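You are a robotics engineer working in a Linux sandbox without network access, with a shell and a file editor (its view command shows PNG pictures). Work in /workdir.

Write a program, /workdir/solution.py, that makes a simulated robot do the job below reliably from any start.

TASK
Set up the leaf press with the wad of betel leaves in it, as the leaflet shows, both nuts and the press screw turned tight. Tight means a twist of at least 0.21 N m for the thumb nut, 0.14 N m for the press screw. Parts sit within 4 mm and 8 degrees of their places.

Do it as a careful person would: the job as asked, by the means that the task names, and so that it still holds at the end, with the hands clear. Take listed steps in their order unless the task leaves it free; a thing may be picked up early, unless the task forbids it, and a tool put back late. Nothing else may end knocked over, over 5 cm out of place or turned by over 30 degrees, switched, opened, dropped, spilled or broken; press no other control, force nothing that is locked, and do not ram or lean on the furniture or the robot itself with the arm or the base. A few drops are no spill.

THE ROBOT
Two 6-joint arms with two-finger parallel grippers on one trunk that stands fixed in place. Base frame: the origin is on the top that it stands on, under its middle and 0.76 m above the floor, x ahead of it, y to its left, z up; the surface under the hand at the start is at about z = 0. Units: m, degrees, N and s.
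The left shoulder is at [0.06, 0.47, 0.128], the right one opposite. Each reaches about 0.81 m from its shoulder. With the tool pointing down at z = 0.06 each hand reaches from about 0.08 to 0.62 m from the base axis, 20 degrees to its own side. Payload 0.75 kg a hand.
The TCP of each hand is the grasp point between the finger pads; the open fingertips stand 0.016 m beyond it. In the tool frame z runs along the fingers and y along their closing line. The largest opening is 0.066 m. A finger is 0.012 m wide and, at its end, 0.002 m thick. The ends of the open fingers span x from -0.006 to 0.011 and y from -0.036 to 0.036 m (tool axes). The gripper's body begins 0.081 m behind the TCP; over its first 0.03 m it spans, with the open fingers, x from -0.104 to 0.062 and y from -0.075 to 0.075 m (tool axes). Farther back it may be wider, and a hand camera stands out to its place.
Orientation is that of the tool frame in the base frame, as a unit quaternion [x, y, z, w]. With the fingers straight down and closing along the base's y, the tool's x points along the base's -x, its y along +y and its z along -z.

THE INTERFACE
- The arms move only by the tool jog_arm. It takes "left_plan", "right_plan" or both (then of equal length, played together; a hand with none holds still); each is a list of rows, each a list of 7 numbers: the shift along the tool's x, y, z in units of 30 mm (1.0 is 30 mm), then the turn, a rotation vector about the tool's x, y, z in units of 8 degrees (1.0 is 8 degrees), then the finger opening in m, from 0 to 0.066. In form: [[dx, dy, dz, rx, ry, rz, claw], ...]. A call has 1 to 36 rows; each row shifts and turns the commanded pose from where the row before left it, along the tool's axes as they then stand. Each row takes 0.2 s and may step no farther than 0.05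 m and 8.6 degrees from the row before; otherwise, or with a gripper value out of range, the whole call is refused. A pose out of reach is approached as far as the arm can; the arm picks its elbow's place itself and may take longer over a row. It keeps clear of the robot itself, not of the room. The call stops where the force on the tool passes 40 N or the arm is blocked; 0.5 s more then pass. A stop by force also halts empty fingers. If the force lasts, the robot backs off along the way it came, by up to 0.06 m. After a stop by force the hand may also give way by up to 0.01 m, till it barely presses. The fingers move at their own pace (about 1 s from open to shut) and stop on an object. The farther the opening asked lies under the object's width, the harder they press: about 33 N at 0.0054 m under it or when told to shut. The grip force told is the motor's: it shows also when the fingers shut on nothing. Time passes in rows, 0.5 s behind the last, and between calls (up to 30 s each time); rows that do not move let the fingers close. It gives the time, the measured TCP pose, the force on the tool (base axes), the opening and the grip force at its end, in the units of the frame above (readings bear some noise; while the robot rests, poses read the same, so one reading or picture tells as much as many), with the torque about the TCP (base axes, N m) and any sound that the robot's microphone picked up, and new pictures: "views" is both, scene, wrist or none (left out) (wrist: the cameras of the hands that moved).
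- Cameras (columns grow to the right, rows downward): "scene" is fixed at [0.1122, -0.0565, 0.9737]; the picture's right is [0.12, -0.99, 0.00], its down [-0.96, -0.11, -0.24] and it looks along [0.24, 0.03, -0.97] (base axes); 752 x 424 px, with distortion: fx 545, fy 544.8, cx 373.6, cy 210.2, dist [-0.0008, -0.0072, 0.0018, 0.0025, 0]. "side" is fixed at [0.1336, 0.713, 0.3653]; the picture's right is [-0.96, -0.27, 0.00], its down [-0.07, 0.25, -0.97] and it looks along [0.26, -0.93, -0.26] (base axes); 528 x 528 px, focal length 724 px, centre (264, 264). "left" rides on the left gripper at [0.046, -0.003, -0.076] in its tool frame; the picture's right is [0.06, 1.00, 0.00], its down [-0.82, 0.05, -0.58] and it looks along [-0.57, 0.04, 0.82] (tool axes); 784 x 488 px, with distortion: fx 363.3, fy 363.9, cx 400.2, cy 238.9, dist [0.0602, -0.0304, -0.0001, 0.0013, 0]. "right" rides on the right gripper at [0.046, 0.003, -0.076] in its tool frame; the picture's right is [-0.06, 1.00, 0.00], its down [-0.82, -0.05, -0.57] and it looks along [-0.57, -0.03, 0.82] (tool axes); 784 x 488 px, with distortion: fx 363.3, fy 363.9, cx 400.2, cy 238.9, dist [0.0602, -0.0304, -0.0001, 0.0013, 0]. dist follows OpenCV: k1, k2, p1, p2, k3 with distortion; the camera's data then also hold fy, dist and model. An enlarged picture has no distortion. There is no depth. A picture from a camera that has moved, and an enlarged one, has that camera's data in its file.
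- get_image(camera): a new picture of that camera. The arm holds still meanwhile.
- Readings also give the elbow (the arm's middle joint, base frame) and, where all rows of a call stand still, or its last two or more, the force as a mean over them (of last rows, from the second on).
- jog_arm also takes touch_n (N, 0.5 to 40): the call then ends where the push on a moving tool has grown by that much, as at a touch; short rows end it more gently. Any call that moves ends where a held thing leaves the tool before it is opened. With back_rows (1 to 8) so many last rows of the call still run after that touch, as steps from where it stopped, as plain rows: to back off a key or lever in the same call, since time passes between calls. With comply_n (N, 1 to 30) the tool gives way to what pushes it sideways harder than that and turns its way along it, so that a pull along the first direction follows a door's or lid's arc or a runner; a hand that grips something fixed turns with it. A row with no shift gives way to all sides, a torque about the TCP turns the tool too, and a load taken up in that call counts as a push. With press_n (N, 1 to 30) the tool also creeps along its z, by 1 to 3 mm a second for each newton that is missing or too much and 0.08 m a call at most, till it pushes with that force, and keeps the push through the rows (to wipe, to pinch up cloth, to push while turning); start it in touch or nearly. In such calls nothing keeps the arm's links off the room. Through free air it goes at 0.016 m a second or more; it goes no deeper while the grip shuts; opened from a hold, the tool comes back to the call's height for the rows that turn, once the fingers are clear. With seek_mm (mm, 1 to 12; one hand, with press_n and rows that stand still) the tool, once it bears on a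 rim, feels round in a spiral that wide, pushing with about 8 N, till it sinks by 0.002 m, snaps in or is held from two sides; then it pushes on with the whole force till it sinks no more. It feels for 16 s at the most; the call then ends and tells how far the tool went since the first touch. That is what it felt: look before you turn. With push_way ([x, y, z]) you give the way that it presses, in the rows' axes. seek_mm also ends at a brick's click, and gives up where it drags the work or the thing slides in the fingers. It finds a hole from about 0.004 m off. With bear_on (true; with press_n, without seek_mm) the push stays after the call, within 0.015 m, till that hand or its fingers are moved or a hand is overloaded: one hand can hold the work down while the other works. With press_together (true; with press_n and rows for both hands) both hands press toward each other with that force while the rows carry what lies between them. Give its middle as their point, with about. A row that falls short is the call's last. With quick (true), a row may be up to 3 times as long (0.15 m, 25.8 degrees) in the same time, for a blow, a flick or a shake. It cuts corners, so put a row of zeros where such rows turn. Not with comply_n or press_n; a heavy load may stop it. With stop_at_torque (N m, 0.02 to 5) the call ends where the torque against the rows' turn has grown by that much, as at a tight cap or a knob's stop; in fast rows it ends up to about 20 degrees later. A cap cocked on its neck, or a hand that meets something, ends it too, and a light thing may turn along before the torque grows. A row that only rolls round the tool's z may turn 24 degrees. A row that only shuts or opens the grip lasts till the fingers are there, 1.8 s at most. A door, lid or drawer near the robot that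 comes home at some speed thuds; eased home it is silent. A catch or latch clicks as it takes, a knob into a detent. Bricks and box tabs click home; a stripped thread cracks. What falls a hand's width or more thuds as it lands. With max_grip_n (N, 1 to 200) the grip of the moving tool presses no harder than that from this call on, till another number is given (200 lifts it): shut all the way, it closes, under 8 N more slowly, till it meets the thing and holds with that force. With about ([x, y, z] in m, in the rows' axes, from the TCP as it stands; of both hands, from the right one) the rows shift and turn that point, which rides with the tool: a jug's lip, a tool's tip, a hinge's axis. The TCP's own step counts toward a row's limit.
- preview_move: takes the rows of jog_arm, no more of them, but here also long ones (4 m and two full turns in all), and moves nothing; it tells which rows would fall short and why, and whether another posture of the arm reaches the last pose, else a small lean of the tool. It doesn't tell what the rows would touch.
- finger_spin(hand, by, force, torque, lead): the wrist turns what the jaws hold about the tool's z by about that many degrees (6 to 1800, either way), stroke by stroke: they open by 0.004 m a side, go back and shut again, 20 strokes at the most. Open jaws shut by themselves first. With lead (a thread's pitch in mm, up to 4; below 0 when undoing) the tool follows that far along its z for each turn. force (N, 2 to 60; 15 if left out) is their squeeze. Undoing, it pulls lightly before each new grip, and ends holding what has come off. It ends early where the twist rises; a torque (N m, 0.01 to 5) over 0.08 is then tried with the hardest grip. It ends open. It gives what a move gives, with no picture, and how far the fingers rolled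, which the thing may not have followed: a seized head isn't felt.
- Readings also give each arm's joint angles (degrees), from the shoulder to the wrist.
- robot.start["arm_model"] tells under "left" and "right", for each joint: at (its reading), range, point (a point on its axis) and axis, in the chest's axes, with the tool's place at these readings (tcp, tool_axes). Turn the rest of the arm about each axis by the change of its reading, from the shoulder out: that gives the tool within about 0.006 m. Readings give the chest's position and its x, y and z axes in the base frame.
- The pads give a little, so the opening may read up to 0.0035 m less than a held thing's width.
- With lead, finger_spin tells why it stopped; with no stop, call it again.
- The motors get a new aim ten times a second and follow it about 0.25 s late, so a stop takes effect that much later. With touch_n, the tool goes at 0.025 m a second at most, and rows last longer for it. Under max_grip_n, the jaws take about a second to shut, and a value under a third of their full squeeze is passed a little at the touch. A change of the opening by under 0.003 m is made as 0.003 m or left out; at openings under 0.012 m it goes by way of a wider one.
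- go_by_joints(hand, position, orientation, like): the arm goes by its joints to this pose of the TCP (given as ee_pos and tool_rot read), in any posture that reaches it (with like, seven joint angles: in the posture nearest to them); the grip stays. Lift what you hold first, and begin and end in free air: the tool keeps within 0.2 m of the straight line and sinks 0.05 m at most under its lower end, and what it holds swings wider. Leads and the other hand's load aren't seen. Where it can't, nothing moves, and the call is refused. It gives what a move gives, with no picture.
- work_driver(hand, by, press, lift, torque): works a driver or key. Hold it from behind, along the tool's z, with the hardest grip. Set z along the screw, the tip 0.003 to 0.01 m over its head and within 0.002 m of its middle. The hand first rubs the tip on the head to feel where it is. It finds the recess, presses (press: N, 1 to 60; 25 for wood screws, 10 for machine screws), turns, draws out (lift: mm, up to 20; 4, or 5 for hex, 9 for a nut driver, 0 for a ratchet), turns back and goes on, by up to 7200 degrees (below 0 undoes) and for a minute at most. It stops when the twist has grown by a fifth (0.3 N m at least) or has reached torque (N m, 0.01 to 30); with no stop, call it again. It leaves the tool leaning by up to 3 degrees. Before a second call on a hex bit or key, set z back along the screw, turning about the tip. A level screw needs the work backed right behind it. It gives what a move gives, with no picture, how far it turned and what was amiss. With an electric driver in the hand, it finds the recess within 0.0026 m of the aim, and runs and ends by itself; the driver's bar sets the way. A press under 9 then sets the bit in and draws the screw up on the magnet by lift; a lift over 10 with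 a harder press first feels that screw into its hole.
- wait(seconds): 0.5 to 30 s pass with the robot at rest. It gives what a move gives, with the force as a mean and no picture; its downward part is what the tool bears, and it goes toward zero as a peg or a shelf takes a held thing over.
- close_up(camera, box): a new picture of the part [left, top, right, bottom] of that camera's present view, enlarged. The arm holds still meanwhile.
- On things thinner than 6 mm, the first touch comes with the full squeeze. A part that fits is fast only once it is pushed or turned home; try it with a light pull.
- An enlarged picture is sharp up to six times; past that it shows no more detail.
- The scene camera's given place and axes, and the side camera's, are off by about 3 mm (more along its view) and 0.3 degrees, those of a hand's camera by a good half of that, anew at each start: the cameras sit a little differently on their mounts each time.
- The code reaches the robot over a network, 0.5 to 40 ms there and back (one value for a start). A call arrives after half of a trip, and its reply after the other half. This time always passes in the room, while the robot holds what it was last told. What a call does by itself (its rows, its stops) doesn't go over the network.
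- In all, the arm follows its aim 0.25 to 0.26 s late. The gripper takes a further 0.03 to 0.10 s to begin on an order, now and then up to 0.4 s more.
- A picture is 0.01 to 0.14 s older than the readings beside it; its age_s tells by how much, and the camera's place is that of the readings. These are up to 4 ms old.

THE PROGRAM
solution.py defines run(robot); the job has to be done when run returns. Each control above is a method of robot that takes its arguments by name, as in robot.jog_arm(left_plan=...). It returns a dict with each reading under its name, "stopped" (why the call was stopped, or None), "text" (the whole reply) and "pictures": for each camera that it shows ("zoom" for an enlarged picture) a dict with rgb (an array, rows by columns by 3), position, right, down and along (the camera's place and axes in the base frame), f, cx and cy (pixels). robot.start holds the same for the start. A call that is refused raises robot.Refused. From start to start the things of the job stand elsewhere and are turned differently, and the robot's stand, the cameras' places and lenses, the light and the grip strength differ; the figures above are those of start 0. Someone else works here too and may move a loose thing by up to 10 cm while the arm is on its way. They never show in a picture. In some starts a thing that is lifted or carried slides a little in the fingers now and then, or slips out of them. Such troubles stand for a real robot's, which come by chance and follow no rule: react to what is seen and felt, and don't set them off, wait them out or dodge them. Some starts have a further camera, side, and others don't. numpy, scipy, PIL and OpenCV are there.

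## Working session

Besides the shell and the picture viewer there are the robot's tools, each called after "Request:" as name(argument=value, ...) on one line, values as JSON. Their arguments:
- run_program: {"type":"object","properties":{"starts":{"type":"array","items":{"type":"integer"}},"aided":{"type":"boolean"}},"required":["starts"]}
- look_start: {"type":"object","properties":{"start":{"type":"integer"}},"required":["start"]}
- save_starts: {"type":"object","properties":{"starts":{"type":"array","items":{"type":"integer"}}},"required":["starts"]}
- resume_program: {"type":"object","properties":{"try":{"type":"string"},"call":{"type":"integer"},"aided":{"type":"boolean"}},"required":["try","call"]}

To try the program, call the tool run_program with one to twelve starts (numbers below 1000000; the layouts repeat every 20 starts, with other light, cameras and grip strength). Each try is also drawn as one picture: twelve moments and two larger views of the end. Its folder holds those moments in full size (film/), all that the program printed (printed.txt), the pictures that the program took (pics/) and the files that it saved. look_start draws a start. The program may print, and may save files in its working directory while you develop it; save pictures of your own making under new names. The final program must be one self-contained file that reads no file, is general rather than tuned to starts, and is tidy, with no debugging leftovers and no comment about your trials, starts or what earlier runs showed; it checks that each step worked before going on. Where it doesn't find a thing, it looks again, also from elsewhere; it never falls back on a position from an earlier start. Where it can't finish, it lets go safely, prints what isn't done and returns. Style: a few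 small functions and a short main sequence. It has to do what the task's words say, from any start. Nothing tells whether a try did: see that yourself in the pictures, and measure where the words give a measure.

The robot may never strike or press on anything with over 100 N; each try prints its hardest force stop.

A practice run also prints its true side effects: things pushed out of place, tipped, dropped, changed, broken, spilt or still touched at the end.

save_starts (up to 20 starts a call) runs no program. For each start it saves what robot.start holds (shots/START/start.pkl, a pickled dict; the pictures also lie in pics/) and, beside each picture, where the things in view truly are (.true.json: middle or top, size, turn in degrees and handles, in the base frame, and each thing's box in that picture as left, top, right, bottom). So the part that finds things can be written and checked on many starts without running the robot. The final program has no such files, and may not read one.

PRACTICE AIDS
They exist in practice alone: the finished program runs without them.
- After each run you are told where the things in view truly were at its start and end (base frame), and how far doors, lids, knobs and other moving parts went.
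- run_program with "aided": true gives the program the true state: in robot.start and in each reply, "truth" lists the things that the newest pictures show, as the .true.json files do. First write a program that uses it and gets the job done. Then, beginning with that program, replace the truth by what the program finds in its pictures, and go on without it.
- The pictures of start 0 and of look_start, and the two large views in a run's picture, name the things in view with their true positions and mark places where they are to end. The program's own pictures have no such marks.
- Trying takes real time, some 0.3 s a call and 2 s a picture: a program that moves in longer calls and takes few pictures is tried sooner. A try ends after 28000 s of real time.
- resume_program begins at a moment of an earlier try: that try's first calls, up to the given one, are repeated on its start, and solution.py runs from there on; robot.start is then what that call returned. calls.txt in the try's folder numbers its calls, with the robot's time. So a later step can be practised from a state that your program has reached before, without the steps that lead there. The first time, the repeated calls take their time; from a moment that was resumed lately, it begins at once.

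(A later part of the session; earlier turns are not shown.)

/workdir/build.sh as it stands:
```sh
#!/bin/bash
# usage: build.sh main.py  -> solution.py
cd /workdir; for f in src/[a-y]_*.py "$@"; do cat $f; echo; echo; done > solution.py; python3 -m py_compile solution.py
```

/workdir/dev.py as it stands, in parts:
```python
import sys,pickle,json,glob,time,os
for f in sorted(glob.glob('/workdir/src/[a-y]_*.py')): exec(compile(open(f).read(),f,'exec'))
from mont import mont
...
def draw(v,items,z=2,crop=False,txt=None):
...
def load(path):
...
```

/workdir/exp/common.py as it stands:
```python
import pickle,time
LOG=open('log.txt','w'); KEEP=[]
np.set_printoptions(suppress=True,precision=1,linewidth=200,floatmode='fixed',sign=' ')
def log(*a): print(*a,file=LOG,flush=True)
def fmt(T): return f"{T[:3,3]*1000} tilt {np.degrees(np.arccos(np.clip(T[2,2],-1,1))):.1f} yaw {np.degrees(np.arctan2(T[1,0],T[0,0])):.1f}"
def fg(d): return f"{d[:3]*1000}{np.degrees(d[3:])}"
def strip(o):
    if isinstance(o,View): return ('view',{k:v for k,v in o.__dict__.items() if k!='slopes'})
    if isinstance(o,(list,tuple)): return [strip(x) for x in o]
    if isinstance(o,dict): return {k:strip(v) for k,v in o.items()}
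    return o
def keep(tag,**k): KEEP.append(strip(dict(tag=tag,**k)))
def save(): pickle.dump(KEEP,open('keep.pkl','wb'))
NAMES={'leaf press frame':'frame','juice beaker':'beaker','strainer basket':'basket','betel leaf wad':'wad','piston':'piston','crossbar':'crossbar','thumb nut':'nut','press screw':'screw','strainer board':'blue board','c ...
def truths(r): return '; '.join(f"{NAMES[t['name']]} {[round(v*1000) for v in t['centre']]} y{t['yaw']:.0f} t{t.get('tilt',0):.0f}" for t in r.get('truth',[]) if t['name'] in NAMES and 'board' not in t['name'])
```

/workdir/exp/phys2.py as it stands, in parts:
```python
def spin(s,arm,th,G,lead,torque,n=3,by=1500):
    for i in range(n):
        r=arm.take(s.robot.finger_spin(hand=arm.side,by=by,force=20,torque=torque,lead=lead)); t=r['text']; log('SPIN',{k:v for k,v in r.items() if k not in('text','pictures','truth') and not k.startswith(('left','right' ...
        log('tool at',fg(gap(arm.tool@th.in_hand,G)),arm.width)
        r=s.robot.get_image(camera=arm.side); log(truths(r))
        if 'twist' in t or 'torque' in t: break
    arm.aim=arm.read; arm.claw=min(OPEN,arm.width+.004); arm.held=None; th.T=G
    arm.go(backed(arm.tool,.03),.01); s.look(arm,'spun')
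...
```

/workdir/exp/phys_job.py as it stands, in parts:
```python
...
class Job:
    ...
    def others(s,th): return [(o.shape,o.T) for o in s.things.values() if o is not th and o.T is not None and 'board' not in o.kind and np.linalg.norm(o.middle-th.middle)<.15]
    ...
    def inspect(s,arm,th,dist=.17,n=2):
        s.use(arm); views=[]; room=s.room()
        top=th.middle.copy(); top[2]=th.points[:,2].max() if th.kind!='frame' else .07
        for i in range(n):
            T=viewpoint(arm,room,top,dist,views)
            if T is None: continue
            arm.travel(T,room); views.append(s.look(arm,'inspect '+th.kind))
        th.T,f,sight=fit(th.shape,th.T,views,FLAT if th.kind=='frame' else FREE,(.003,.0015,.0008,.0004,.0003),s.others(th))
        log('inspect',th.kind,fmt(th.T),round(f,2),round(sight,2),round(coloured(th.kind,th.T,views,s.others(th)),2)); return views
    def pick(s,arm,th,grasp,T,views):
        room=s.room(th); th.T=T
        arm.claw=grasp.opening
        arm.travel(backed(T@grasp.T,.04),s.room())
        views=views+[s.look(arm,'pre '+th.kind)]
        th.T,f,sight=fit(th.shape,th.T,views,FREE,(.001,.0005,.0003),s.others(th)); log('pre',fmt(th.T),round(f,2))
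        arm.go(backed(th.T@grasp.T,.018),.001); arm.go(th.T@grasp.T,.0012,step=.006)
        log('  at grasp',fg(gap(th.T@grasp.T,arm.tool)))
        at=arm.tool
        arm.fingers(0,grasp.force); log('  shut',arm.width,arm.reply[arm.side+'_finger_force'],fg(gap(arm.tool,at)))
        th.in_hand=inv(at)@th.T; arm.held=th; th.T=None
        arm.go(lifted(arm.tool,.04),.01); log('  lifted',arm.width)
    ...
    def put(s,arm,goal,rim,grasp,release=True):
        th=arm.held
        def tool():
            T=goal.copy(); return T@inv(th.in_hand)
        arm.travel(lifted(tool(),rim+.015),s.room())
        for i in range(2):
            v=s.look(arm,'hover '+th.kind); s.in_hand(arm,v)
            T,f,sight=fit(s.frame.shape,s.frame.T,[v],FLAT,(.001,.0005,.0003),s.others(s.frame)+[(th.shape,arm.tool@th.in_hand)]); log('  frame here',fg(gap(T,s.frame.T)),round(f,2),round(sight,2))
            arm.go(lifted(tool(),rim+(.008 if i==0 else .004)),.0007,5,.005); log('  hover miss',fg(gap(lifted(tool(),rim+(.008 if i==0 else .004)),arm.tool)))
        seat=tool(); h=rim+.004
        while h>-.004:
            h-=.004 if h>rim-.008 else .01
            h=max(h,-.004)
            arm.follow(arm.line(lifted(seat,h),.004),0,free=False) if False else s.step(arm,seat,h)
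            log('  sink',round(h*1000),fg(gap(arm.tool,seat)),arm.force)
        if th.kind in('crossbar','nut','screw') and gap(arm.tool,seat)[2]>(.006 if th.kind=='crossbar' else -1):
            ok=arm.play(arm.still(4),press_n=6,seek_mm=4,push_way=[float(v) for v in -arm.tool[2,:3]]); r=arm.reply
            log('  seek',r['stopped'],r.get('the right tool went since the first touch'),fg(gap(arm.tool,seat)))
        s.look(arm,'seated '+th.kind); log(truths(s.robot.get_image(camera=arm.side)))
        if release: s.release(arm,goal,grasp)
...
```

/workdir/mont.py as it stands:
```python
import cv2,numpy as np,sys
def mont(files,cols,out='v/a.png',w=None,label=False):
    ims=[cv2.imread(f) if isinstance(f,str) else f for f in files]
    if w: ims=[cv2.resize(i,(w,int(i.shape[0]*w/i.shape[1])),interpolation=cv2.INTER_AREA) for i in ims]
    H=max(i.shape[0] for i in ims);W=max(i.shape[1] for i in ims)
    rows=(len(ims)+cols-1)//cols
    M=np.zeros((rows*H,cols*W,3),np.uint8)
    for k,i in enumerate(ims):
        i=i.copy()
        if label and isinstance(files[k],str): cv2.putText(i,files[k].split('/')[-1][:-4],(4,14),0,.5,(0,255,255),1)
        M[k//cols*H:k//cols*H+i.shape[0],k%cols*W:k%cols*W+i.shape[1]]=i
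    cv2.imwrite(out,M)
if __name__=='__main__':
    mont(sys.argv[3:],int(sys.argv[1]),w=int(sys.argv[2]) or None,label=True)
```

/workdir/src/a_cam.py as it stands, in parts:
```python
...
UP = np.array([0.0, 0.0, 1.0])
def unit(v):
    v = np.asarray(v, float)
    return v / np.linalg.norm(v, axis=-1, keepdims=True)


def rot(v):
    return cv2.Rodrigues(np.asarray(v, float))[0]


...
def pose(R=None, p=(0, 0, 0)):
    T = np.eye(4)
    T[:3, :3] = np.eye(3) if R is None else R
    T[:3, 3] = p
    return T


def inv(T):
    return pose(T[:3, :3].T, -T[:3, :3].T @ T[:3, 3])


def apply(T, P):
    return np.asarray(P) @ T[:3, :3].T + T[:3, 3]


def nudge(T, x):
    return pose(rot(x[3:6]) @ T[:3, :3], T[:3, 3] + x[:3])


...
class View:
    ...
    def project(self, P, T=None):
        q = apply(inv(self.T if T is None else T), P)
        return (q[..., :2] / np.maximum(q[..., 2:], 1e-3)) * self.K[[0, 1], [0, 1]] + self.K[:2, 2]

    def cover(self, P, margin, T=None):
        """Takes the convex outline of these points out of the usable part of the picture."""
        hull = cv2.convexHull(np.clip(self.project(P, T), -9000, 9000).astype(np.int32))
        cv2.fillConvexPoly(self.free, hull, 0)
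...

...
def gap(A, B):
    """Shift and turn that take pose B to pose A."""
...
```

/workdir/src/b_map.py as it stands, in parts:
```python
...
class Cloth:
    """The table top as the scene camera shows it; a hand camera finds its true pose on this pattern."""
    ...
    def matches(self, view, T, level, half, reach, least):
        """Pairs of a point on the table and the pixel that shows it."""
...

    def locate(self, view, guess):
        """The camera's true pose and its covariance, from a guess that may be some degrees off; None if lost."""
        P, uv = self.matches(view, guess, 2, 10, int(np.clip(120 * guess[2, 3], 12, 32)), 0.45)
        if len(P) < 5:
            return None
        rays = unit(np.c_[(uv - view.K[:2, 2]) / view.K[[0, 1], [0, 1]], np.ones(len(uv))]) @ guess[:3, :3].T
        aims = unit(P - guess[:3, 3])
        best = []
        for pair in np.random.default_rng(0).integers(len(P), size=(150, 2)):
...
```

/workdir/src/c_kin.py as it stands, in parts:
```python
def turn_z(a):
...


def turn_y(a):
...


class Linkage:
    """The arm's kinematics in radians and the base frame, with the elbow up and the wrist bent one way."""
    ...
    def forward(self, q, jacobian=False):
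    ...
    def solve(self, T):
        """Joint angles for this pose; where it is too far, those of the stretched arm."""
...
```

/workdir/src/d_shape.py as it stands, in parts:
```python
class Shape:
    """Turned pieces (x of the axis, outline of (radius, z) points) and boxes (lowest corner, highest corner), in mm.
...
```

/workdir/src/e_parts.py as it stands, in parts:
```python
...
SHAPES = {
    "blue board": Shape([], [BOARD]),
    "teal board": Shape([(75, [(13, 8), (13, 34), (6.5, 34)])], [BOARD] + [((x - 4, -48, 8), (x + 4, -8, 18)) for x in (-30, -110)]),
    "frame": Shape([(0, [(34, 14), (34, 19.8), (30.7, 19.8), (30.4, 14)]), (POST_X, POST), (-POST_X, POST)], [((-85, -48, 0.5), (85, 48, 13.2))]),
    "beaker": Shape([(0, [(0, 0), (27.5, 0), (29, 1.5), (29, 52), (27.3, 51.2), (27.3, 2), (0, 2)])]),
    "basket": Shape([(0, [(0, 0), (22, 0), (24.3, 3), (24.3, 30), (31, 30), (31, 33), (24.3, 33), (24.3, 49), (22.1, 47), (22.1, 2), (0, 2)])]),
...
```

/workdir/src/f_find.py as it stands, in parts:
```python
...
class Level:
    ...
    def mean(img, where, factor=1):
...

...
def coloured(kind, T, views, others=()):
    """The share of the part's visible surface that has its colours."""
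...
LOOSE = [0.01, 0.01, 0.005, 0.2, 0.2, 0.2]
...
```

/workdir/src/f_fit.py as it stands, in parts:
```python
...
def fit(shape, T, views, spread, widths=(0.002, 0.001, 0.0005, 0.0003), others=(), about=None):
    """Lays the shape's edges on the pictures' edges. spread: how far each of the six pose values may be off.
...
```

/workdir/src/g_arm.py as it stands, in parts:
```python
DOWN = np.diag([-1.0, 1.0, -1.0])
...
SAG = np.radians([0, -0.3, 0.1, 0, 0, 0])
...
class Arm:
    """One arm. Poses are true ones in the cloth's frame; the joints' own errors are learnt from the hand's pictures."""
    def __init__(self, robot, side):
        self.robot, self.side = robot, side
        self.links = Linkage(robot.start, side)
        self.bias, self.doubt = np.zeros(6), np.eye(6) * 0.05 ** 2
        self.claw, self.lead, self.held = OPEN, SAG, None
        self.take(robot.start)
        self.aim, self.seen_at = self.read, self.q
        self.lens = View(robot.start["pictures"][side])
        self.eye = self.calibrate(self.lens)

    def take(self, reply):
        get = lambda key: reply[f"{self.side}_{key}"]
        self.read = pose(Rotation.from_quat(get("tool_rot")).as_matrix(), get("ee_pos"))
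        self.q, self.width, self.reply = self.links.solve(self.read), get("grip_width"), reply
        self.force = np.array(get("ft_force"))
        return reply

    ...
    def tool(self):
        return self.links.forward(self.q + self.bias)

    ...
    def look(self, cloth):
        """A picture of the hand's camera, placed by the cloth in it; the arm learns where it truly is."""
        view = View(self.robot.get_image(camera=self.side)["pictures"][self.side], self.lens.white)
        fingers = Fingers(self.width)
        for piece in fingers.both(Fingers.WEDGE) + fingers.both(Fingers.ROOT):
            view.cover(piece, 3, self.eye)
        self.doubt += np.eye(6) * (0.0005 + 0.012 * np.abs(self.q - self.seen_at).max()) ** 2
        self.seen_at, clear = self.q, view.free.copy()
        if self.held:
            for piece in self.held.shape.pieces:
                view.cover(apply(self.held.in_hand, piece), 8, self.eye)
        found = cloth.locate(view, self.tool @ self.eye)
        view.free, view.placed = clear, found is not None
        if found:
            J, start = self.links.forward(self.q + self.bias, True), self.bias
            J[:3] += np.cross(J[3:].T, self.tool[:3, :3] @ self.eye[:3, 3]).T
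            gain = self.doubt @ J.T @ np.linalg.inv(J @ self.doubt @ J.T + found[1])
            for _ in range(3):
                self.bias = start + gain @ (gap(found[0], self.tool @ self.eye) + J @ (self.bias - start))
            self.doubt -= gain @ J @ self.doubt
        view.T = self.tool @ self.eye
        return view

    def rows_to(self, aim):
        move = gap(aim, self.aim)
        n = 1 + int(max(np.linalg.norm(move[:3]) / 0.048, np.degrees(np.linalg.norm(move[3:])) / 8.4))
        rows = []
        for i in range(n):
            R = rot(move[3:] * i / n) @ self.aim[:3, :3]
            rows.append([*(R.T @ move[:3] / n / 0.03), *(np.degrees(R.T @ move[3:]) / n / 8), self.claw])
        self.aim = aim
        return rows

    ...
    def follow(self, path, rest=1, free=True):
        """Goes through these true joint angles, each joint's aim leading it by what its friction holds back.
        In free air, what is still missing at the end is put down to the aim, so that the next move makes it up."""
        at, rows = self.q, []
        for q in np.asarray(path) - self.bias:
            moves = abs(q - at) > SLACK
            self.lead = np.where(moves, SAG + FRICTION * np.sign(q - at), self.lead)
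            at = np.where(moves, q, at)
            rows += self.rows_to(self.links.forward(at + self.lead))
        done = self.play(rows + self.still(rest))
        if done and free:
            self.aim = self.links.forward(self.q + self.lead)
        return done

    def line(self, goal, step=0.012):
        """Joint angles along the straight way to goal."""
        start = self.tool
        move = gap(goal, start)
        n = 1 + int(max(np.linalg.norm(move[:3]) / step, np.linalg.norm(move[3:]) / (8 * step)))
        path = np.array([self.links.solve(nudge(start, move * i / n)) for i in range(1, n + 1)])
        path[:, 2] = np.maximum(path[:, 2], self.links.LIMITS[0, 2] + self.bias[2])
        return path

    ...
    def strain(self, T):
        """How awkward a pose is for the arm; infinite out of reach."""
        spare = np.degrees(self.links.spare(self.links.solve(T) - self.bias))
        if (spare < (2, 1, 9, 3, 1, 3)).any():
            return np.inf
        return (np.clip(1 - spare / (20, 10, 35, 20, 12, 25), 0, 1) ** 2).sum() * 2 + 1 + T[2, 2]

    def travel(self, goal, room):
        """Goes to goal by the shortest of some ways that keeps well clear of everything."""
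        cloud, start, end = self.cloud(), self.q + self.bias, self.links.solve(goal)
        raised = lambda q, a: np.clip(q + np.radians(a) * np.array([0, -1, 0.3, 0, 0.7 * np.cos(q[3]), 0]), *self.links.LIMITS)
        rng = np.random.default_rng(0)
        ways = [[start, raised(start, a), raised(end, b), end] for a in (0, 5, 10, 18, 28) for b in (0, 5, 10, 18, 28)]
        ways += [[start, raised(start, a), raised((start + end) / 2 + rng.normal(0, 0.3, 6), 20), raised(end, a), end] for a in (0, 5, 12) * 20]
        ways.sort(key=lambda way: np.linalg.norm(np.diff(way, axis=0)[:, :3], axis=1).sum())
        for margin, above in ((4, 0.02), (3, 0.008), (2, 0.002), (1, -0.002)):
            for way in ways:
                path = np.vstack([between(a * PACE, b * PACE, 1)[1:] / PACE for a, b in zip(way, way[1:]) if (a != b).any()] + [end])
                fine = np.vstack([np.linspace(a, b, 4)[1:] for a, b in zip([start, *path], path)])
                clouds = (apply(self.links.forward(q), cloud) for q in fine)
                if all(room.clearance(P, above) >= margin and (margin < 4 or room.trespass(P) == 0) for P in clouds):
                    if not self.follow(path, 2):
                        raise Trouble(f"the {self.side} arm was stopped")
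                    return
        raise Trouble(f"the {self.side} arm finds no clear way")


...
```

```bash
cd /workdir && cat > t_cal1.py <<'EOF'
from dev import *
# raw cloth locations for every calibration view -> /tmp/cal.pkl
out={}
for run in ('016_start23','016_start24','016_start25'):
    K=load(f'runs/{run}/keep.pkl'); sc=K[0]['views']; cloth=Cloth(sc); st=K[1]
    rows=[]
    for k in K[2:]:
        v=k['view']; free=v.free.copy()
        f=cloth.locate(v,v.T)
        if f: rows.append(dict(side=k['side'],q=k['q'],lead=k['lead'],aim=k['aim'],T=f[0],C=f[1],n=int(v.dbg[1].sum()),nall=len(v.dbg[1]),res=v.dbg[2],told=v.told,joints=k['joints']))
        else: print('lost',run,k['side'])
    out[run]=dict(rows=rows,start=st['start'],eyes=st['eyes'],told=st['told'])
    print(run,[r['n'] for r in rows])
pickle.dump(out,open('/tmp/cal.pkl','wb'))
EOF
time ./py t_cal1.py
cat > t_cal2.py <<'EOF'
from dev import *
D=pickle.load(open('/tmp/cal.pkl','rb'))
def torques(L,q):
    # gravity torque stand-ins per joint from point masses
    w=turn_z(q[0]); e=L.shoulder+w@turn_y(q[1])@L.UPPER; fore=w@turn_y(q[1]+q[2])@turn_z(q[3]); wr=e+fore[:,2]*.3; R=fore@turn_y(q[4])@turn_z(q[5])
    ms=[(.8,(L.shoulder+e)/2+.1*(e-L.shoulder),1),(.75,e+fore[:,2]*.17,3),(.65,wr+R[:,2]*.09,5)]
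    ax=[UP,w[:,1],w[:,1],fore[:,2],fore[:,1],R[:,2]]; pt=[L.shoulder,L.shoulder,e,wr,wr,wr]
    return np.array([sum(np.cross(p-pt[j],-UP*9.81*m)@ax[j] for m,p,l in ms if l>=j) for j in range(6)])
def model(L,r,x,eye,terms):
    i=0; q=r['q']+x[:6]; i=6; B=np.eye(4); E=eye
    for t in terms:
        if t=='base': B=pose(None,x[i:i+3])@B; i+=3
        if t=='tilt': B=pose(None,L.shoulder)@pose(rot([x[i],x[i+1],0]))@pose(None,-L.shoulder)@B; i+=2
        if t=='eye': E=nudge(eye,x[i:i+6]); i+=6
        if t=='flex': q=q+np.r_[0,x[i:i+4],0]*r['tau']; i+=4
        if t=='play': q=q+x[i:i+6]*np.sign(r['lead']-SAG); i+=6
        if t=='gplay': q=q+np.r_[0,x[i:i+4],0]*np.tanh(r['tau']/.05); i+=4
        if t=='gain': q=q+x[i:i+6]*(r['q']-np.radians([0,0,100,0,70,0])); i+=6
        if t=='err': q=q+x[i:i+6]*(L.solve(r['aim'])-r['q']); i+=6
    return B@L.forward(q)@E
N=dict(base=3,tilt=2,eye=6,flex=4,play=6,gplay=4,gain=6,err=6)
for run,d in D.items():
  for si,side in enumerate(('left','right')):
    L=Linkage(d['start'],side); rows=[r for r in d['rows'] if r['side']==side and r['n']>=25]
    for r in rows: r['tau']=torques(L,r['q'])
    print(run,side,len(rows))
    for terms in eval(sys.argv[1]):
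        n=6+sum(N[t] for t in terms)
        def res(x): return np.concatenate([gap(r['T'],model(L,r,x,d['eyes'][si],terms))/([.001]*3+[.003]*3) for r in rows]+[x/.1])
        f=least_squares(res,np.zeros(n),loss='soft_l1'); e=f.fun[:-n].reshape(-1,6)*([1]*3+[.172]*3)
        print('  ',' '.join(terms).ljust(24),np.sqrt((e**2).mean(0)),end=' ')
        i=6
        if terms==eval(sys.argv[1])[-1]:
            print('\n      q',np.degrees(f.x[:6]),end='')
            for t in terms:
                x=f.x[i:i+N[t]]; i+=N[t]; print('\n     ',t,x*1000 if t=='base' else np.r_[x[:3]*1000,np.degrees(x[3:])] if t=='eye' else x if t=='err' else np.degrees(x),end='')
        print()
EOF
./py t_cal2.py "[[],['base'],['base','eye'],['base','eye','flex'],['base','eye','play'],['base','eye','gain'],['base','eye','tilt'],['base','eye','flex','gplay','play']]"
```

```text
016_start23 [158, 172, 172, 139, 144, 137, 168, 148, 117, 112, 255, 90, 121, 102, 85, 133, 217, 104, 142, 152, 137, 136, 139, 139, 128, 141, 135, 143, 208, 93, 90, 96, 95, 177, 216, 168, 160, 135, 115, 133, 169, 158, 215, 114, 191, 104, 113, 94, 124, 248, 248, 257, 98, 172]
016_start24 [127, 172, 108, 118, 120, 103, 36, 112, 146, 176, 143, 109, 144, 142, 146, 111, 175, 176, 117, 109, 131, 126, 94, 187, 184, 106, 128, 143, 98, 196, 146, 134, 62, 134, 169, 166, 131, 132, 156, 128, 124, 119, 135, 203, 195, 130, 115, 187, 130, 74, 192, 185, 173, 145]
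016_start25 [211, 170, 187, 130, 130, 179, 147, 125, 129, 125, 210, 134, 123, 124, 129, 111, 192, 135, 144, 161, 153, 144, 166, 144, 156, 166, 184, 67, 119, 122, 182, 177, 182, 186, 164, 153, 149, 219, 150, 204, 163, 166, 179, 168, 124, 181, 152, 164, 237, 214, 127, 124, 154, 159]
016_start23 left 27
                            [ 2.81  4.65  2.29  0.29  0.33  0.24] 
   base                     [ 0.84  0.71  0.76  0.11  0.23  0.11] 
   base eye                 [ 0.79  0.66  0.75  0.12  0.19  0.09] 
   base eye flex            [ 0.81  0.60  0.67  0.12  0.17  0.09] 
   base eye play            [ 0.78  0.65  0.77  0.12  0.18  0.09] 
   base eye gain            [ 0.78  0.64  0.74  0.12  0.18  0.08] 
   base eye tilt            [ 0.65  0.51  0.39  0.10  0.10  0.08] 
   base eye flex gplay play [ 0.82  0.58  0.71  0.11  0.16  0.09] 
      q [-0.62  0.11  0.57  2.11  3.72  0.53]
      base [15.35 -0.99 -0.27]
      eye [ 0.37  0.55 -0.79  0.12  0.02  0.53]
      flex [ 0.02 -0.39  0.33  0.25]
      gplay [ 0.11  0.57  0.03 -0.00]
      play [-0.02 -0.03 -0.04  0.01 -0.02 -0.01]
016_start23 right 27
                            [ 0.63  0.77  0.74  0.14  0.19  0.14] 
   base                     [ 0.48  0.36  0.63  0.14  0.20  0.13] 
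   base eye                 [ 0.39  0.35  0.62  0.10  0.14  0.12] 
   base eye flex            [ 0.37  0.34  0.62  0.10  0.13  0.12] 
   base eye play            [ 0.36  0.38  0.55  0.11  0.13  0.11] 
   base eye gain            [ 0.39  0.36  0.64  0.09  0.14  0.11] 
   base eye tilt            [ 0.35  0.31  0.29  0.08  0.08  0.07] 
   base eye flex gplay play [ 0.36  0.36  0.57  0.10  0.12  0.11] 
      q [-1.35 -0.18  0.04  4.34 -0.84 -0.10]
      base [-2.09 -1.79 -1.73]
      eye [ 0.26 -0.02 -1.76 -0.03 -0.20 -0.10]
      flex [-0.00 -0.14  0.53 -0.72]
      gplay [-0.18  0.04 -0.10  0.04]
      play [-0.01  0.02  0.04 -0.00 -0.01 -0.01]
016_start24 left 27
                            [ 1.18  1.06  0.50  0.35  0.23  0.10] 
   base                     [ 1.06  1.03  0.52  0.34  0.22  0.10] 
   base eye                 [ 0.98  0.87  0.55  0.36  0.21  0.08] 
   base eye flex            [ 0.95  0.92  0.49  0.34  0.21  0.08] 
   base eye play            [ 0.95  0.89  0.52  0.35  0.21  0.08] 
   base eye gain            [ 0.88  0.93  0.50  0.34  0.21  0.09] 
   base eye tilt            [ 0.97  0.87  0.54  0.36  0.21  0.06] 
   base eye flex gplay play [ 0.92  0.92  0.46  0.34  0.20  0.08] 
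      q [ 0.21 -0.12 -0.33 -1.26  0.15  0.55]
      base [-1.28 -1.68 -2.67]
      eye [-0.05  0.25 -1.88 -0.13 -0.06  0.55]
      flex [ 0.02  0.15 -1.05 -0.25]
      gplay [-0.12 -0.33  0.11  0.00]
      play [-0.03 -0.02  0.01  0.02  0.01 -0.05]
016_start24 right 27
                            [ 0.84  0.63  0.35  0.06  0.08  0.06] 
   base                     [ 0.42  0.38  0.21  0.06  0.06  0.07] 
   base eye                 [ 0.37  0.32  0.21  0.05  0.06  0.07] 
   base eye flex            [ 0.38  0.32  0.20  0.05  0.05  0.07] 
   base eye play            [ 0.38  0.30  0.21  0.05  0.05  0.07] 
   base eye gain            [ 0.32  0.24  0.18  0.05  0.05  0.07] 
   base eye tilt            [ 0.37  0.30  0.21  0.05  0.05  0.07] 
   base eye flex gplay play [ 0.38  0.30  0.19  0.05  0.05  0.07] 
      q [ 0.13  0.10 -0.33 -0.82  1.89  0.52]
      base [ 1.04 -2.17 -1.63]
      eye [-0.07  0.65 -0.85  0.02  0.03  0.52]
      flex [-0.00  0.09 -0.09 -0.12]
      gplay [ 0.10 -0.33 -0.01  0.04]
      play [-0.01 -0.01 -0.01 -0.02 -0.00  0.00]
016_start25 left 27
                            [ 1.60  2.29  1.37  0.17  0.17  0.13] 
   base                     [ 0.32  0.49  0.38  0.12  0.09  0.06] 
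   base eye                 [ 0.26  0.39  0.33  0.08  0.06  0.06] 
   base eye flex            [ 0.28  0.40  0.34  0.07  0.06  0.06] 
   base eye play            [ 0.27  0.37  0.32  0.08  0.06  0.06] 
   base eye gain            [ 0.26  0.33  0.32  0.08  0.06  0.06] 
   base eye tilt            [ 0.26  0.35  0.27  0.07  0.06  0.05] 
   base eye flex gplay play [ 0.29  0.38  0.33  0.06  0.05  0.06] 
      q [-0.21 -0.04  0.16  0.07 -0.50  1.14]
      base [ 8.28 -1.94 -1.37]
      eye [ 0.02  1.02 -1.58  0.03  0.09  1.13]
      flex [ 0.00 -0.08 -0.37 -0.25]
      gplay [-0.04  0.16  0.06 -0.01]
      play [ 0.00 -0.01 -0.02 -0.00 -0.02  0.00]
016_start25 right 27
                            [ 0.88  0.99  1.18  0.22  0.20  0.10] 
   base                     [ 0.51  0.41  0.99  0.21  0.20  0.09] 
   base eye                 [ 0.29  0.36  0.97  0.12  0.08  0.10] 
   base eye flex            [ 0.30  0.38  0.91  0.11  0.07  0.10] 
   base eye play            [ 0.34  0.39  0.93  0.11  0.06  0.08] 
   base eye gain            [ 0.28  0.33  0.95  0.12  0.08  0.09] 
   base eye tilt            [ 0.23  0.19  0.18  0.05  0.05  0.06] 
   base eye flex gplay play [ 0.35  0.39  0.90  0.11  0.06  0.09] 
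      q [ 1.16  0.30  0.24 -4.80 -0.32  1.29]
      base [ 1.21  3.56 -2.23]
      eye [ 0.52  1.10 -1.68  0.07 -0.26  1.29]
      flex [ 0.00 -0.34  0.16 -0.18]
      gplay [ 0.30  0.24 -0.02  0.07]
      play [-0.01  0.02  0.02  0.01 -0.03 -0.05]
real	1m5.855s
user	1m8.291s
sys	0m0.479s
```

```bash
cd /workdir && cp -r src /tmp/src_old2 && cat > src/c_kin.py <<'EOF'
def turn_z(a):
    return np.array([[np.cos(a), -np.sin(a), 0], [np.sin(a), np.cos(a), 0], [0, 0, 1]])


def turn_y(a):
    return np.array([[np.cos(a), 0, np.sin(a)], [0, 1, 0], [-np.sin(a), 0, np.cos(a)]])


class Linkage:
    """The arm's kinematics in radians, with the elbow up and the wrist bent one way.
    errors: of the six joints' zeros, of the shoulder's place and tilt, and of the hand's place on the wrist."""
    UPPER, FORE, HAND = np.array([0.0595, 0, 0.3]), 0.3, 0.1997
    KINK = np.arctan2(UPPER[0], UPPER[2])
    LIMITS = np.radians([[-170, -100, 14, -165, 12, -168], [170, 68, 170, 165, 123, 168]])

    def __init__(self, shoulder, errors=np.zeros(14)):
        self.shoulder, self.errors = shoulder, errors
        self.base = pose(rot([*errors[9:11], 0]), shoulder + errors[6:9])
        self.hand = errors[11:] + UP * self.HAND

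    def forward(self, q):
        q = q + self.errors[:6]
        waist = turn_z(q[0])
        fore = waist @ turn_y(q[1] + q[2]) @ turn_z(q[3])
        R = fore @ turn_y(q[4]) @ turn_z(q[5])
        return self.base @ pose(R, waist @ turn_y(q[1]) @ self.UPPER + fore[:, 2] * self.FORE + R @ self.hand)

    def solve(self, T):
        """Joint angles for this pose; where it is too far, those of the stretched arm."""
        T = inv(self.base) @ T
        w, upper = T[:3, 3] - T[:3, :3] @ self.hand, np.linalg.norm(self.UPPER)
        bend = np.arccos(min(1, max(-1, (w @ w - upper ** 2 - self.FORE ** 2) / (2 * upper * self.FORE))))
        lean = np.arctan2(np.hypot(*w[:2]), w[2]) - np.arctan2(self.FORE * np.sin(bend), upper + self.FORE * np.cos(bend))
        q = [np.arctan2(w[1], w[0]), lean - self.KINK, bend + self.KINK]
        M = (turn_z(q[0]) @ turn_y(q[1] + q[2])).T @ T[:3, :3]
        return np.array(q + [np.arctan2(M[1, 2], M[0, 2]), np.arctan2(np.hypot(*M[:2, 2]), M[2, 2]), np.arctan2(M[2, 1], -M[2, 0])]) - self.errors[:6]

    def spare(self, q):
        """How far each joint is from its nearer limit."""
        return np.minimum(q - self.LIMITS[0], self.LIMITS[1] - q)
EOF
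python3 - <<'EOF'
s=open('/workdir/src/b_map.py').read()
i=s.index('    def locate(')
s=s[:i]+'''    def turn_to_fit(self, view, guess):
        """Pairs of points and pixels that agree on one turn of the camera, from a guess that may be some degrees off."""
        P, uv = self.matches(view, guess, 2, 10, int(np.clip(120 * guess[2, 3], 16, 32)), 0.45)
        rays = unit(np.c_[(uv - view.K[:2, 2]) / view.K[[0, 1], [0, 1]], np.ones(len(uv))]) @ guess[:3, :3].T
        aims, best = unit(P - guess[:3, 3]), []
        for pair in np.random.default_rng(0).integers(len(P), size=(150, 2)) if len(P) else ():
            if rays[pair[0]] @ rays[pair[1]] < 0.995:
                turn = Rotation.align_vectors(aims[pair], rays[pair])[0]
                agree = np.flatnonzero(np.linalg.norm(turn.apply(rays) - aims, axis=1) < 0.025)
                if len(agree) > len(best) and turn.magnitude() < 0.25:
                    best = agree
        return P[best], uv[best]

    def locate(self, view, guess, rough):
        """The camera's true pose, its covariance and the number of spots that bear it out; None if lost."""
        stages = [(0.002, 2, 8, 6), (0.001, 1, 11, 4)] * rough + [(0.0005, 1, 11, 3), (0.0002, 0, 0, 0)]
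        x, (P, uv) = np.zeros(6), self.turn_to_fit(view, guess) if rough else self.matches(view, guess, 1, 11, 6, 0.6)
        for noise, level, half, reach in stages:
            if len(P) < 6:
                return None
            scale = view.K[0, 0] * noise / np.linalg.norm(P - guess[:3, 3], axis=1)[:, None]
            miss = lambda x: np.r_[((view.project(P, nudge(guess, x)) - uv) / scale).ravel(), x[:3] / 0.012, x[3:] / 0.15]
            result = least_squares(miss, x, loss="cauchy", x_scale=0.01)
            x = result.x
            if level:
                P, uv = self.matches(view, nudge(guess, x), level, half, reach, 0.6)
        good = (np.linalg.norm(result.fun[:-6].reshape(-1, 2), axis=1) < 2.5).sum()
        return (nudge(guess, x), 9 * np.linalg.inv(result.jac.T @ result.jac), good) if good >= 10 else None
'''
open('/workdir/src/b_map.py','w').write(s)
s=open('/workdir/src/g_arm.py').read()
s=s.replace('''        self.links = Linkage(robot.start, side)
        self.bias, self.doubt = np.zeros(6), np.eye(6) * 0.05 ** 2
''','''        chest = pose(np.array(robot.start["chest axes"], float).T, robot.start["chest position"])
        self.told = self.true = Linkage(apply(chest, robot.start["arm_model"][side]["point"][1]))
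        self.doubt = np.diag(np.square([0.02, 0.02, 0.02, 0.06, 0.06, 0.04, 0.01, 0.008, 0.004, 0.006, 0.006, 0.001, 0.001, 0.002]))
''')
s=s.replace("self.links.solve(self.read)","self.told.solve(self.read)").replace("return self.links.forward(self.q + self.bias)","return self.true.forward(self.q)")
i=s.index("        self.doubt += np.eye(6)"); j=s.index("    def rows_to")
s=s[:i]+'''        clear = view.free.copy()
        if self.held:
            for piece in self.held.shape.pieces:
                view.cover(apply(self.held.in_hand, piece), 8, self.eye)
        view.placed = self.learn(cloth, view)
        view.free, view.T = clear, self.tool @ self.eye
        return view

    def learn(self, cloth, view):
        """Corrects the arm's errors by the cloth in the picture, unless that is too little to outweigh what is known."""
        self.doubt[:6, :6] += np.eye(6) * (0.0004 + 0.0006 * np.abs(self.q - self.seen_at).max()) ** 2
        self.seen_at, start = self.q, self.true.errors
        camera = lambda errors: Linkage(self.told.shoulder, errors).forward(self.q) @ self.eye
        J = np.array([gap(camera(start + 1e-5 * e), camera(start)) * 1e5 for e in np.eye(len(start))]).T
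        expected = J @ self.doubt @ J.T
        for rough in (False, True)[int(np.trace(expected[:3, :3]) > 0.004 ** 2):]:
            found = cloth.locate(view, camera(start), rough)
            if found:
                T, noise, count = found
                weight, off = np.linalg.inv(expected + noise + np.diag([0.0001] * 3 + [0.0004] * 3) ** 2), gap(T, camera(start))
                if count >= (25 if rough else 10) and off @ weight @ off < 40 + count:
                    gain, errors = self.doubt @ J.T @ weight, start
                    for _ in range(3):
                        errors = start + gain @ (gap(T, camera(errors)) + J @ (errors - start))
                    self.true, self.doubt = Linkage(self.told.shoulder, errors), self.doubt - gain @ J @ self.doubt
                    return True
        return False

'''+s[j:]
s=s.replace("for q in np.asarray(path) - self.bias:","for q in path:").replace("self.links.forward(at + self.lead)","self.told.forward(at + self.lead)").replace("self.links.forward(self.q + self.lead)","self.told.forward(self.q + self.lead)")
s=s.replace("self.links.LIMITS[0, 2] + self.bias[2]","Linkage.LIMITS[0, 2]").replace("self.links.spare(self.links.solve(T) - self.bias)","self.true.spare(self.true.solve(T))").replace("self.q + self.bias, self.links","self.q, self.links").replace("self.links.LIMITS","Linkage.LIMITS").replace("self.links.","self.true.")
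s=s.replace("Goes through these true joint angles","Goes through these joint angles")
open('/workdir/src/g_arm.py','w').write(s)
for f in ('src/h_plan.py','exp/phys_job.py'):
    s=open('/workdir/'+f).read().replace('.links.','.true.'); open('/workdir/'+f,'w').write(s)
EOF
grep -n 'links\|bias' src/*.py exp/phys_job.py; cat > t_learn.py <<'EOF'
from dev import *
# replay the calibration views through Arm.learn
for run in sys.argv[1:]:
    K=load(f'runs/{run}/keep.pkl'); cloth=Cloth(K[0]['views']); st=K[1]
    for si,side in enumerate(('left','right')):
        a=Arm.__new__(Arm); S=st['start']; chest=pose(np.array(S["chest axes"], float).T, S["chest position"])
        a.told=a.true=Linkage(apply(chest,S["arm_model"][side]["point"][1])); a.eye=st['eyes'][si]
        a.doubt = np.diag(np.square([0.02, 0.02, 0.02, 0.06, 0.06, 0.04, 0.01, 0.008, 0.004, 0.006, 0.006, 0.001, 0.001, 0.002])); a.seen_at=None; out=[]
        t=time.time()
        for k in K[2:]:
            if k['side']!=side: continue
            a.q=k['q']; a.seen_at=a.q if a.seen_at is None else a.seen_at; b=a.tool
            ok=a.learn(cloth,k['view']); d=gap(a.tool,b); out.append(f"{'' if ok else 'LOST '}{np.linalg.norm(d[:3])*1000:.1f}/{np.degrees(np.linalg.norm(d[3:])):.2f}")
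        print(run,side,' '.join(out),f'{(time.time()-t)/27:.2f}s')
EOF
./py t_learn.py 016_start23 016_start24 016_start25
```

```text
016_start23 left 20.6/4.67 1.3/0.41 1.2/0.20 0.7/0.26 0.2/0.04 0.7/0.23 0.4/0.12 0.8/0.19 0.6/0.18 0.1/0.08 0.6/0.29 0.6/0.06 0.1/0.06 0.4/0.14 0.1/0.02 1.1/0.07 1.2/0.16 0.4/0.28 0.5/0.12 0.3/0.07 0.6/0.15 1.1/0.16 0.8/0.10 3.3/0.18 1.8/0.08 1.2/0.23 1.0/0.15 0.33s
016_start23 right 7.5/4.86 0.2/0.31 1.6/0.31 1.9/0.41 0.4/0.11 0.8/0.19 0.6/0.30 0.7/0.29 0.8/0.26 0.2/0.05 0.5/0.08 0.2/0.13 0.5/0.23 0.5/0.12 0.3/0.10 0.5/0.13 0.4/0.12 0.6/0.20 0.7/0.32 0.3/0.05 1.5/0.19 1.4/0.13 0.8/0.31 0.9/0.20 0.2/0.05 0.8/0.15 1.0/0.30 0.31s
016_start24 left 3.9/2.75 1.9/0.53 2.4/0.22 2.8/0.46 0.4/0.05 1.7/0.28 2.9/0.63 0.6/0.49 1.8/0.05 0.3/0.14 1.4/0.30 1.0/0.20 0.4/0.04 0.5/0.12 0.3/0.04 0.7/0.28 0.8/0.31 0.9/0.25 0.4/0.15 0.4/0.07 0.4/0.12 0.8/0.07 0.8/0.24 0.6/0.09 0.2/0.10 1.9/0.24 0.7/0.11 0.33s
016_start24 right 8.2/2.16 1.5/0.03 1.1/0.16 2.1/0.23 0.3/0.06 0.4/0.08 1.3/0.16 1.2/0.27 1.3/0.25 0.4/0.07 0.2/0.09 1.6/0.13 0.7/0.11 0.9/0.11 0.2/0.05 0.3/0.05 0.5/0.11 1.0/0.15 0.8/0.11 0.4/0.09 0.9/0.20 0.3/0.23 0.5/0.05 0.8/0.15 0.4/0.09 0.7/0.11 0.6/0.10 0.32s
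016_start25 left 9.3/2.42 1.3/0.13 1.9/0.18 1.0/0.10 0.1/0.06 1.4/0.18 1.4/0.17 1.4/0.07 1.3/0.16 0.2/0.07 1.2/0.11 0.3/0.10 0.7/0.20 1.0/0.15 0.5/0.07 0.4/0.11 0.3/0.11 0.4/0.18 0.6/0.12 0.1/0.08 0.6/0.21 0.5/0.17 0.8/0.19 0.4/0.02 0.4/0.10 0.5/0.11 0.4/0.15 0.33s
016_start25 right 10.5/5.13 4.3/0.36 2.6/0.09 2.4/0.37 0.1/0.07 0.9/0.22 0.4/0.14 0.7/0.25 0.8/0.49 0.3/0.10 1.5/0.55 0.7/0.10 1.2/0.27 0.1/0.08 0.2/0.06 0.9/0.14 0.7/0.27 1.4/0.41 0.2/0.13 0.1/0.07 0.6/0.14 1.3/0.40 0.9/0.34 1.2/0.41 0.2/0.07 1.6/0.15 1.1/0.20 0.33s
```

```bash
cd /workdir && python3 - <<'EOF'
s=open('exp/phys_job.py').read()
s=s.replace("""        th.in_hand=inv(at)@th.T;""","""        assert arm.width>.01
        th.in_hand=inv(at)@th.T;""")
s=s.replace("""round(coloured(th.kind,th.T,views,s.others(th)),2)); return views""","""round(coloured(th.kind,th.T,views,s.others(th)),2)); assert f>.2; return views""")
s=s.replace("gap(arm.tool,seat)[2]>(.006 if th.kind=='crossbar' else -1)","gap(arm.tool,seat)[2]>(.012 if th.kind=='crossbar' or rim>.01 else -1)")
s=s.replace("while h>-.004:","end=-.012 if rim>.01 else -.006\n        while h>end:").replace("h=max(h,-.004)","h=max(h,end)")
open('exp/phys_job.py','w').write(s)
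s=open('exp/phys2.py').read()
s=s.replace("""        if 'twist' in t or 'torque' in t: break""","""        if 'twist' in t or 'torque' in t or 'nothing' in t: break""").replace("; log(t[t.index('chest axes'):][60:700])","")
open('exp/phys2.py','w').write(s)
s=open('exp/common.py').read()
s=s.replace("def truths(r): return","def truths(r,*only): return").replace("and 'board' not in t['name'])","and 'board' not in t['name'] and (not only or NAMES[t['name']] in only))")
open('exp/common.py','w').write(s)
EOF
sed -i "s/truths(s.robot.get_image(camera=arm.side))/truths(s.robot.get_image(camera=arm.side),'frame',th.kind)/; s/log(truths(r))/log(truths(r,'frame',th.kind))/" exp/phys_job.py exp/phys2.py; ./build.sh exp/common.py exp/phys_job.py exp/phys2.py
```

```text
(no output)
```

Request:
run_program(starts=[25], aided=true)

```text
start 25: the program crashed; ended at 48 s after 27 calls; force stops 0; side effects: none; picture: runs/017_start25/film.png
truly, at the start (base frame, m): leaf press frame middle [0.287, 0.01, 0.072], turned -64.0 degrees; juice beaker middle [0.132, 0.206, 0.032], turned -82.0 degrees; strainer basket middle [0.28, 0.2, 0.033], turned -90.0 degrees; betel leaf wad middle [0.211, 0.195, 0.017], turned -138.0 degrees; piston middle [0.44, 0.164, 0.03], turned -1.0 degrees; crossbar middle [0.236, -0.205, 0.025], turned -5.0 degrees; thumb nut middle [0.196, -0.143, 0.015], turned -95.0 degrees; thumb nut middle [0.312, -0.139, 0.015], turned 158.0 degrees; press screw middle [0.427, -0.166, 0.029], turned 20.0 degrees; crossbar board middle [0.308, -0.183, 0.017], turned -95.0 degrees; strainer board middle [0.305, 0.2, 0.004], turned -90.0 degrees; steel cup of fennel seeds middle [0.33, -0.3, 0.02], turned -90.0 degrees; steel cup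 of rock sugar middle [0.42, -0.305, 0.02], turned -90.0 degrees; leaflet middle [0.593, -0.03, 0.133], turned -90.0 degrees; fresh betel leaf middle [0.347, 0.366, 0.005], its own corners [[0.309, 0.405, 0.005], [0.295, 0.356, 0.006], [0.352, 0.34, 0.005], [0.366, 0.387, 0.004]], 100% lying open; steel cup of cardamom pods middle [0.365, -0.385, 0.02], turned -90.0 degrees
truly, at the end (base frame, m): leaf press frame middle [0.287, 0.01, 0.072], turned -64.0 degrees; juice beaker middle [0.132, 0.206, 0.032], turned -82.0 degrees; strainer basket middle [0.28, 0.2, 0.033], turned -90.0 degrees; betel leaf wad middle [0.211, 0.195, 0.017], turned -138.0 degrees; piston middle [0.44, 0.164, 0.03], turned -1.0 degrees; crossbar middle [0.236, -0.208, 0.025], turned -4.0 degrees; thumb nut middle [0.196, -0.143, 0.015], turned -95.0 degrees; thumb nut middle [0.312, -0.139, 0.015], turned 158.0 degrees; press screw middle [0.426, -0.164, 0.029], turned 110.0 degrees; crossbar board middle [0.308, -0.183, 0.017], turned -95.0 degrees; steel cup of fennel seeds middle [0.33, -0.3, 0.02], turned -90.0 degrees; steel cup of rock sugar middle [0.42, -0.305, 0.02], turned -90.0 degrees; steel cup of cardamom pods middle [0.365, -0.385, 0.02], turned -90.0 degrees; fresh betel leaf middle [0.271, 0.405, 0.005], its own corners [[0.247, 0.348, 0.004], [0.305, 0.354, 0.005], [0.275, 0.47, 0.004], [0.271, 0.47, 0.004]], 100% lying open; fresh betel leaf middle [0.349, 0.444, 0.005], its own corners [[0.291, 0.461, 0.004], [0.306, 0.402, 0.006], [0.362, 0.412, 0.005], [0.345, 0.479, 0.004]], 100% lying open; steel thali middle [0.32, 0.41, 0.012], turned -90.0 degrees
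Traceback (most recent call last):
  File "solution.py", line 1066, in run
    s.move(R,'crossbar',at(.117),.025)
    ~~~~~~^^^^^^^^^^^^^^^^^^^^^^^^^^^^
  File "solution.py", line 1050, in move
    s.pick(arm,th,g,T,views); s.put(arm,G,rim,g,release); return g,G
    ~~~~~~^^^^^^^^^^^^^^^^^^
  File "solution.py", line 998, in pick
    arm.go(lifted(arm.tool,.04),.01); log('  lifted',arm.width)
    ~~~~~~^^^^^^^^^^^^^^^^^^^^^^^^^^
  File "solution.py", line 767, in go
    raise Trouble(f"the {self.side} arm was stopped")
<run_path>.Trouble: the right arm was stopped
```

```bash
cd /workdir && cat > /tmp/w.py <<'EOF'
from dev import *
ims=[]
for f in sorted(glob.glob('runs/006*/data.pkl')):
    d=load(f)
    for t,side,v,z,*_ in d['hand']:
        if 'wad' in t['name'] and z:
            c=np.array(t['centre']); print(t['centre'],t.get('size'),t.get('tilt'))
            T,fd,s=fit(SHAPES['wad'],pose(p=c-(0,0,.009)),[z],[.01,.01,1e-4,1e-4,1e-4,1e-4],(.004,.002,.001,.0005))
            im=draw(z,[(SHAPES['wad'],T)],2,400); ims.append(np.clip(im*1.6,0,255).astype(np.uint8))
mont(ims,3)
EOF
./py /tmp/w.py
```

```text
[0.355, 0.25, 0.017] [0.034, 0.033, 0.018] 0
[0.381, 0.227, 0.017] [0.034, 0.033, 0.018] 0
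[0.35, 0.109, 0.017] [0.034, 0.033, 0.018] 0
[0.211, 0.195, 0.017] [0.034, 0.033, 0.018] 0
[0.355, 0.2, 0.017] [0.034, 0.033, 0.018] 0
[0.355, 0.2, 0.017] [0.034, 0.033, 0.018] 0
```

View /workdir/v/a.png

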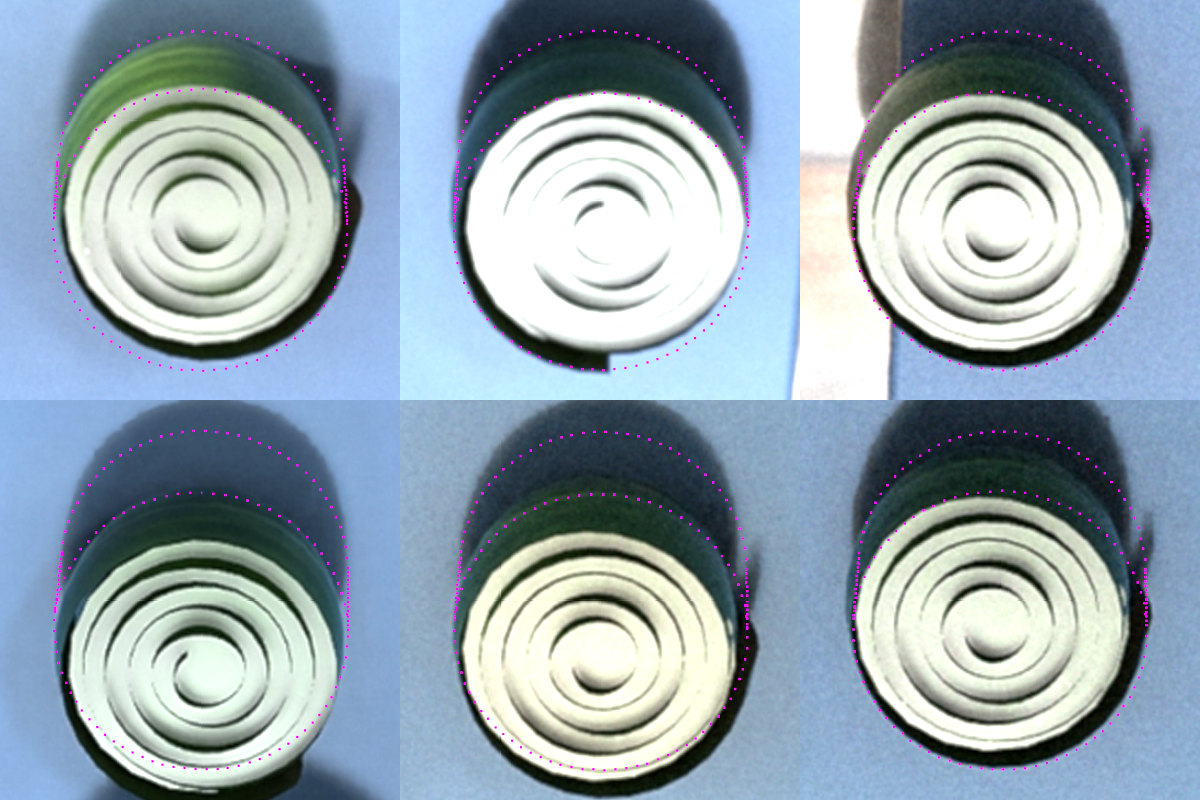

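```bash
cd /workdir && cat > /tmp/w.py <<'EOF'
from dev import *
W=Shape([(0,[(0,0),(14.6,0),(16,4),(16,12),(14.6,17.7),(9.8,17.7),(7.2,17.7),(4.4,17.7),(0,17.7)])],dark=0); SHAPES['wad']=W
ims=[]; sets=[]
for f in sorted(glob.glob('runs/006*/data.pkl')):
    d=load(f)
    for t,side,v,z,*_ in d['hand']:
        if 'wad' in t['name'] and z: sets.append(([v],np.array(t['centre'])-(0,0,.009)))
K=[k for k in load('runs/011_start3/keep.pkl') if 'wad' in k['tag']]
sets.append(([k['view'] for k in K[:3]],np.array([.378,.225,.008])))
for vs,c in sets:
  for name,spread in (('level',[.01,.01,.003,1e-3,1e-3,1e-3]),('loose',LOOSE)):
    R=[]
    for dx in (-.004,0,.004):
      for dy in (-.004,0,.004):
        T,fd,s=fit(W,pose(p=c+(dx,dy,0)),vs,spread,(.002,.001,.0006,.0004)); R.append((fd*(.35+.65*coloured('wad',T,vs)),fd,T))
    R.sort(key=lambda r:-r[0]); T=R[0][2]
    print(name,(T[:3,3]-c)*1000,round(np.degrees(np.arccos(T[2,2])),1),np.array([r[0] for r in R[:6]]),round(R[0][1],2))
    if name=='level':
      for v in vs: ims.append(np.clip(draw(v,[(W,T)],6,300)*1.4,0,255).astype(np.uint8))
for k in K[3:6]:
    v=k['view']; T0=k['tool']@pose(DOWN,(.003,0,.026)); T,fd,s=fit(W,T0,[v],[.003]*3+[.2]*3,(.002,.001,.0006,.0004)); print('hand',gap(inv(k['tool'])@T,inv(k['tool'])@T0)*[1e3,1e3,1e3,57,57,57],fd)
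    ims.append(draw(v,[(W,T)],5,300))
mont(ims,4)
EOF
./py /tmp/w.py
```

```text
Traceback (most recent call last):
  File "/tmp/w.py", line 15, in <module>
    T,fd,s=fit(W,pose(p=c+(dx,dy,0)),vs,spread,(.002,.001,.0006,.0004)); R.append((fd*(.35+.65*coloured('wad',T,vs)),fd,T))
                                                                                               ~~~~~~~~^^^^^^^^^^^^
  File "/workdir/src/f_find.py", line 137, in coloured
    shares += list(colour_share(sample(view.rgb, view.project(Q)[None])[0], view.white, colour)[seen])
                                                                            ^^^^^^^^^^
AttributeError: 'View' object has no attribute 'white'
```

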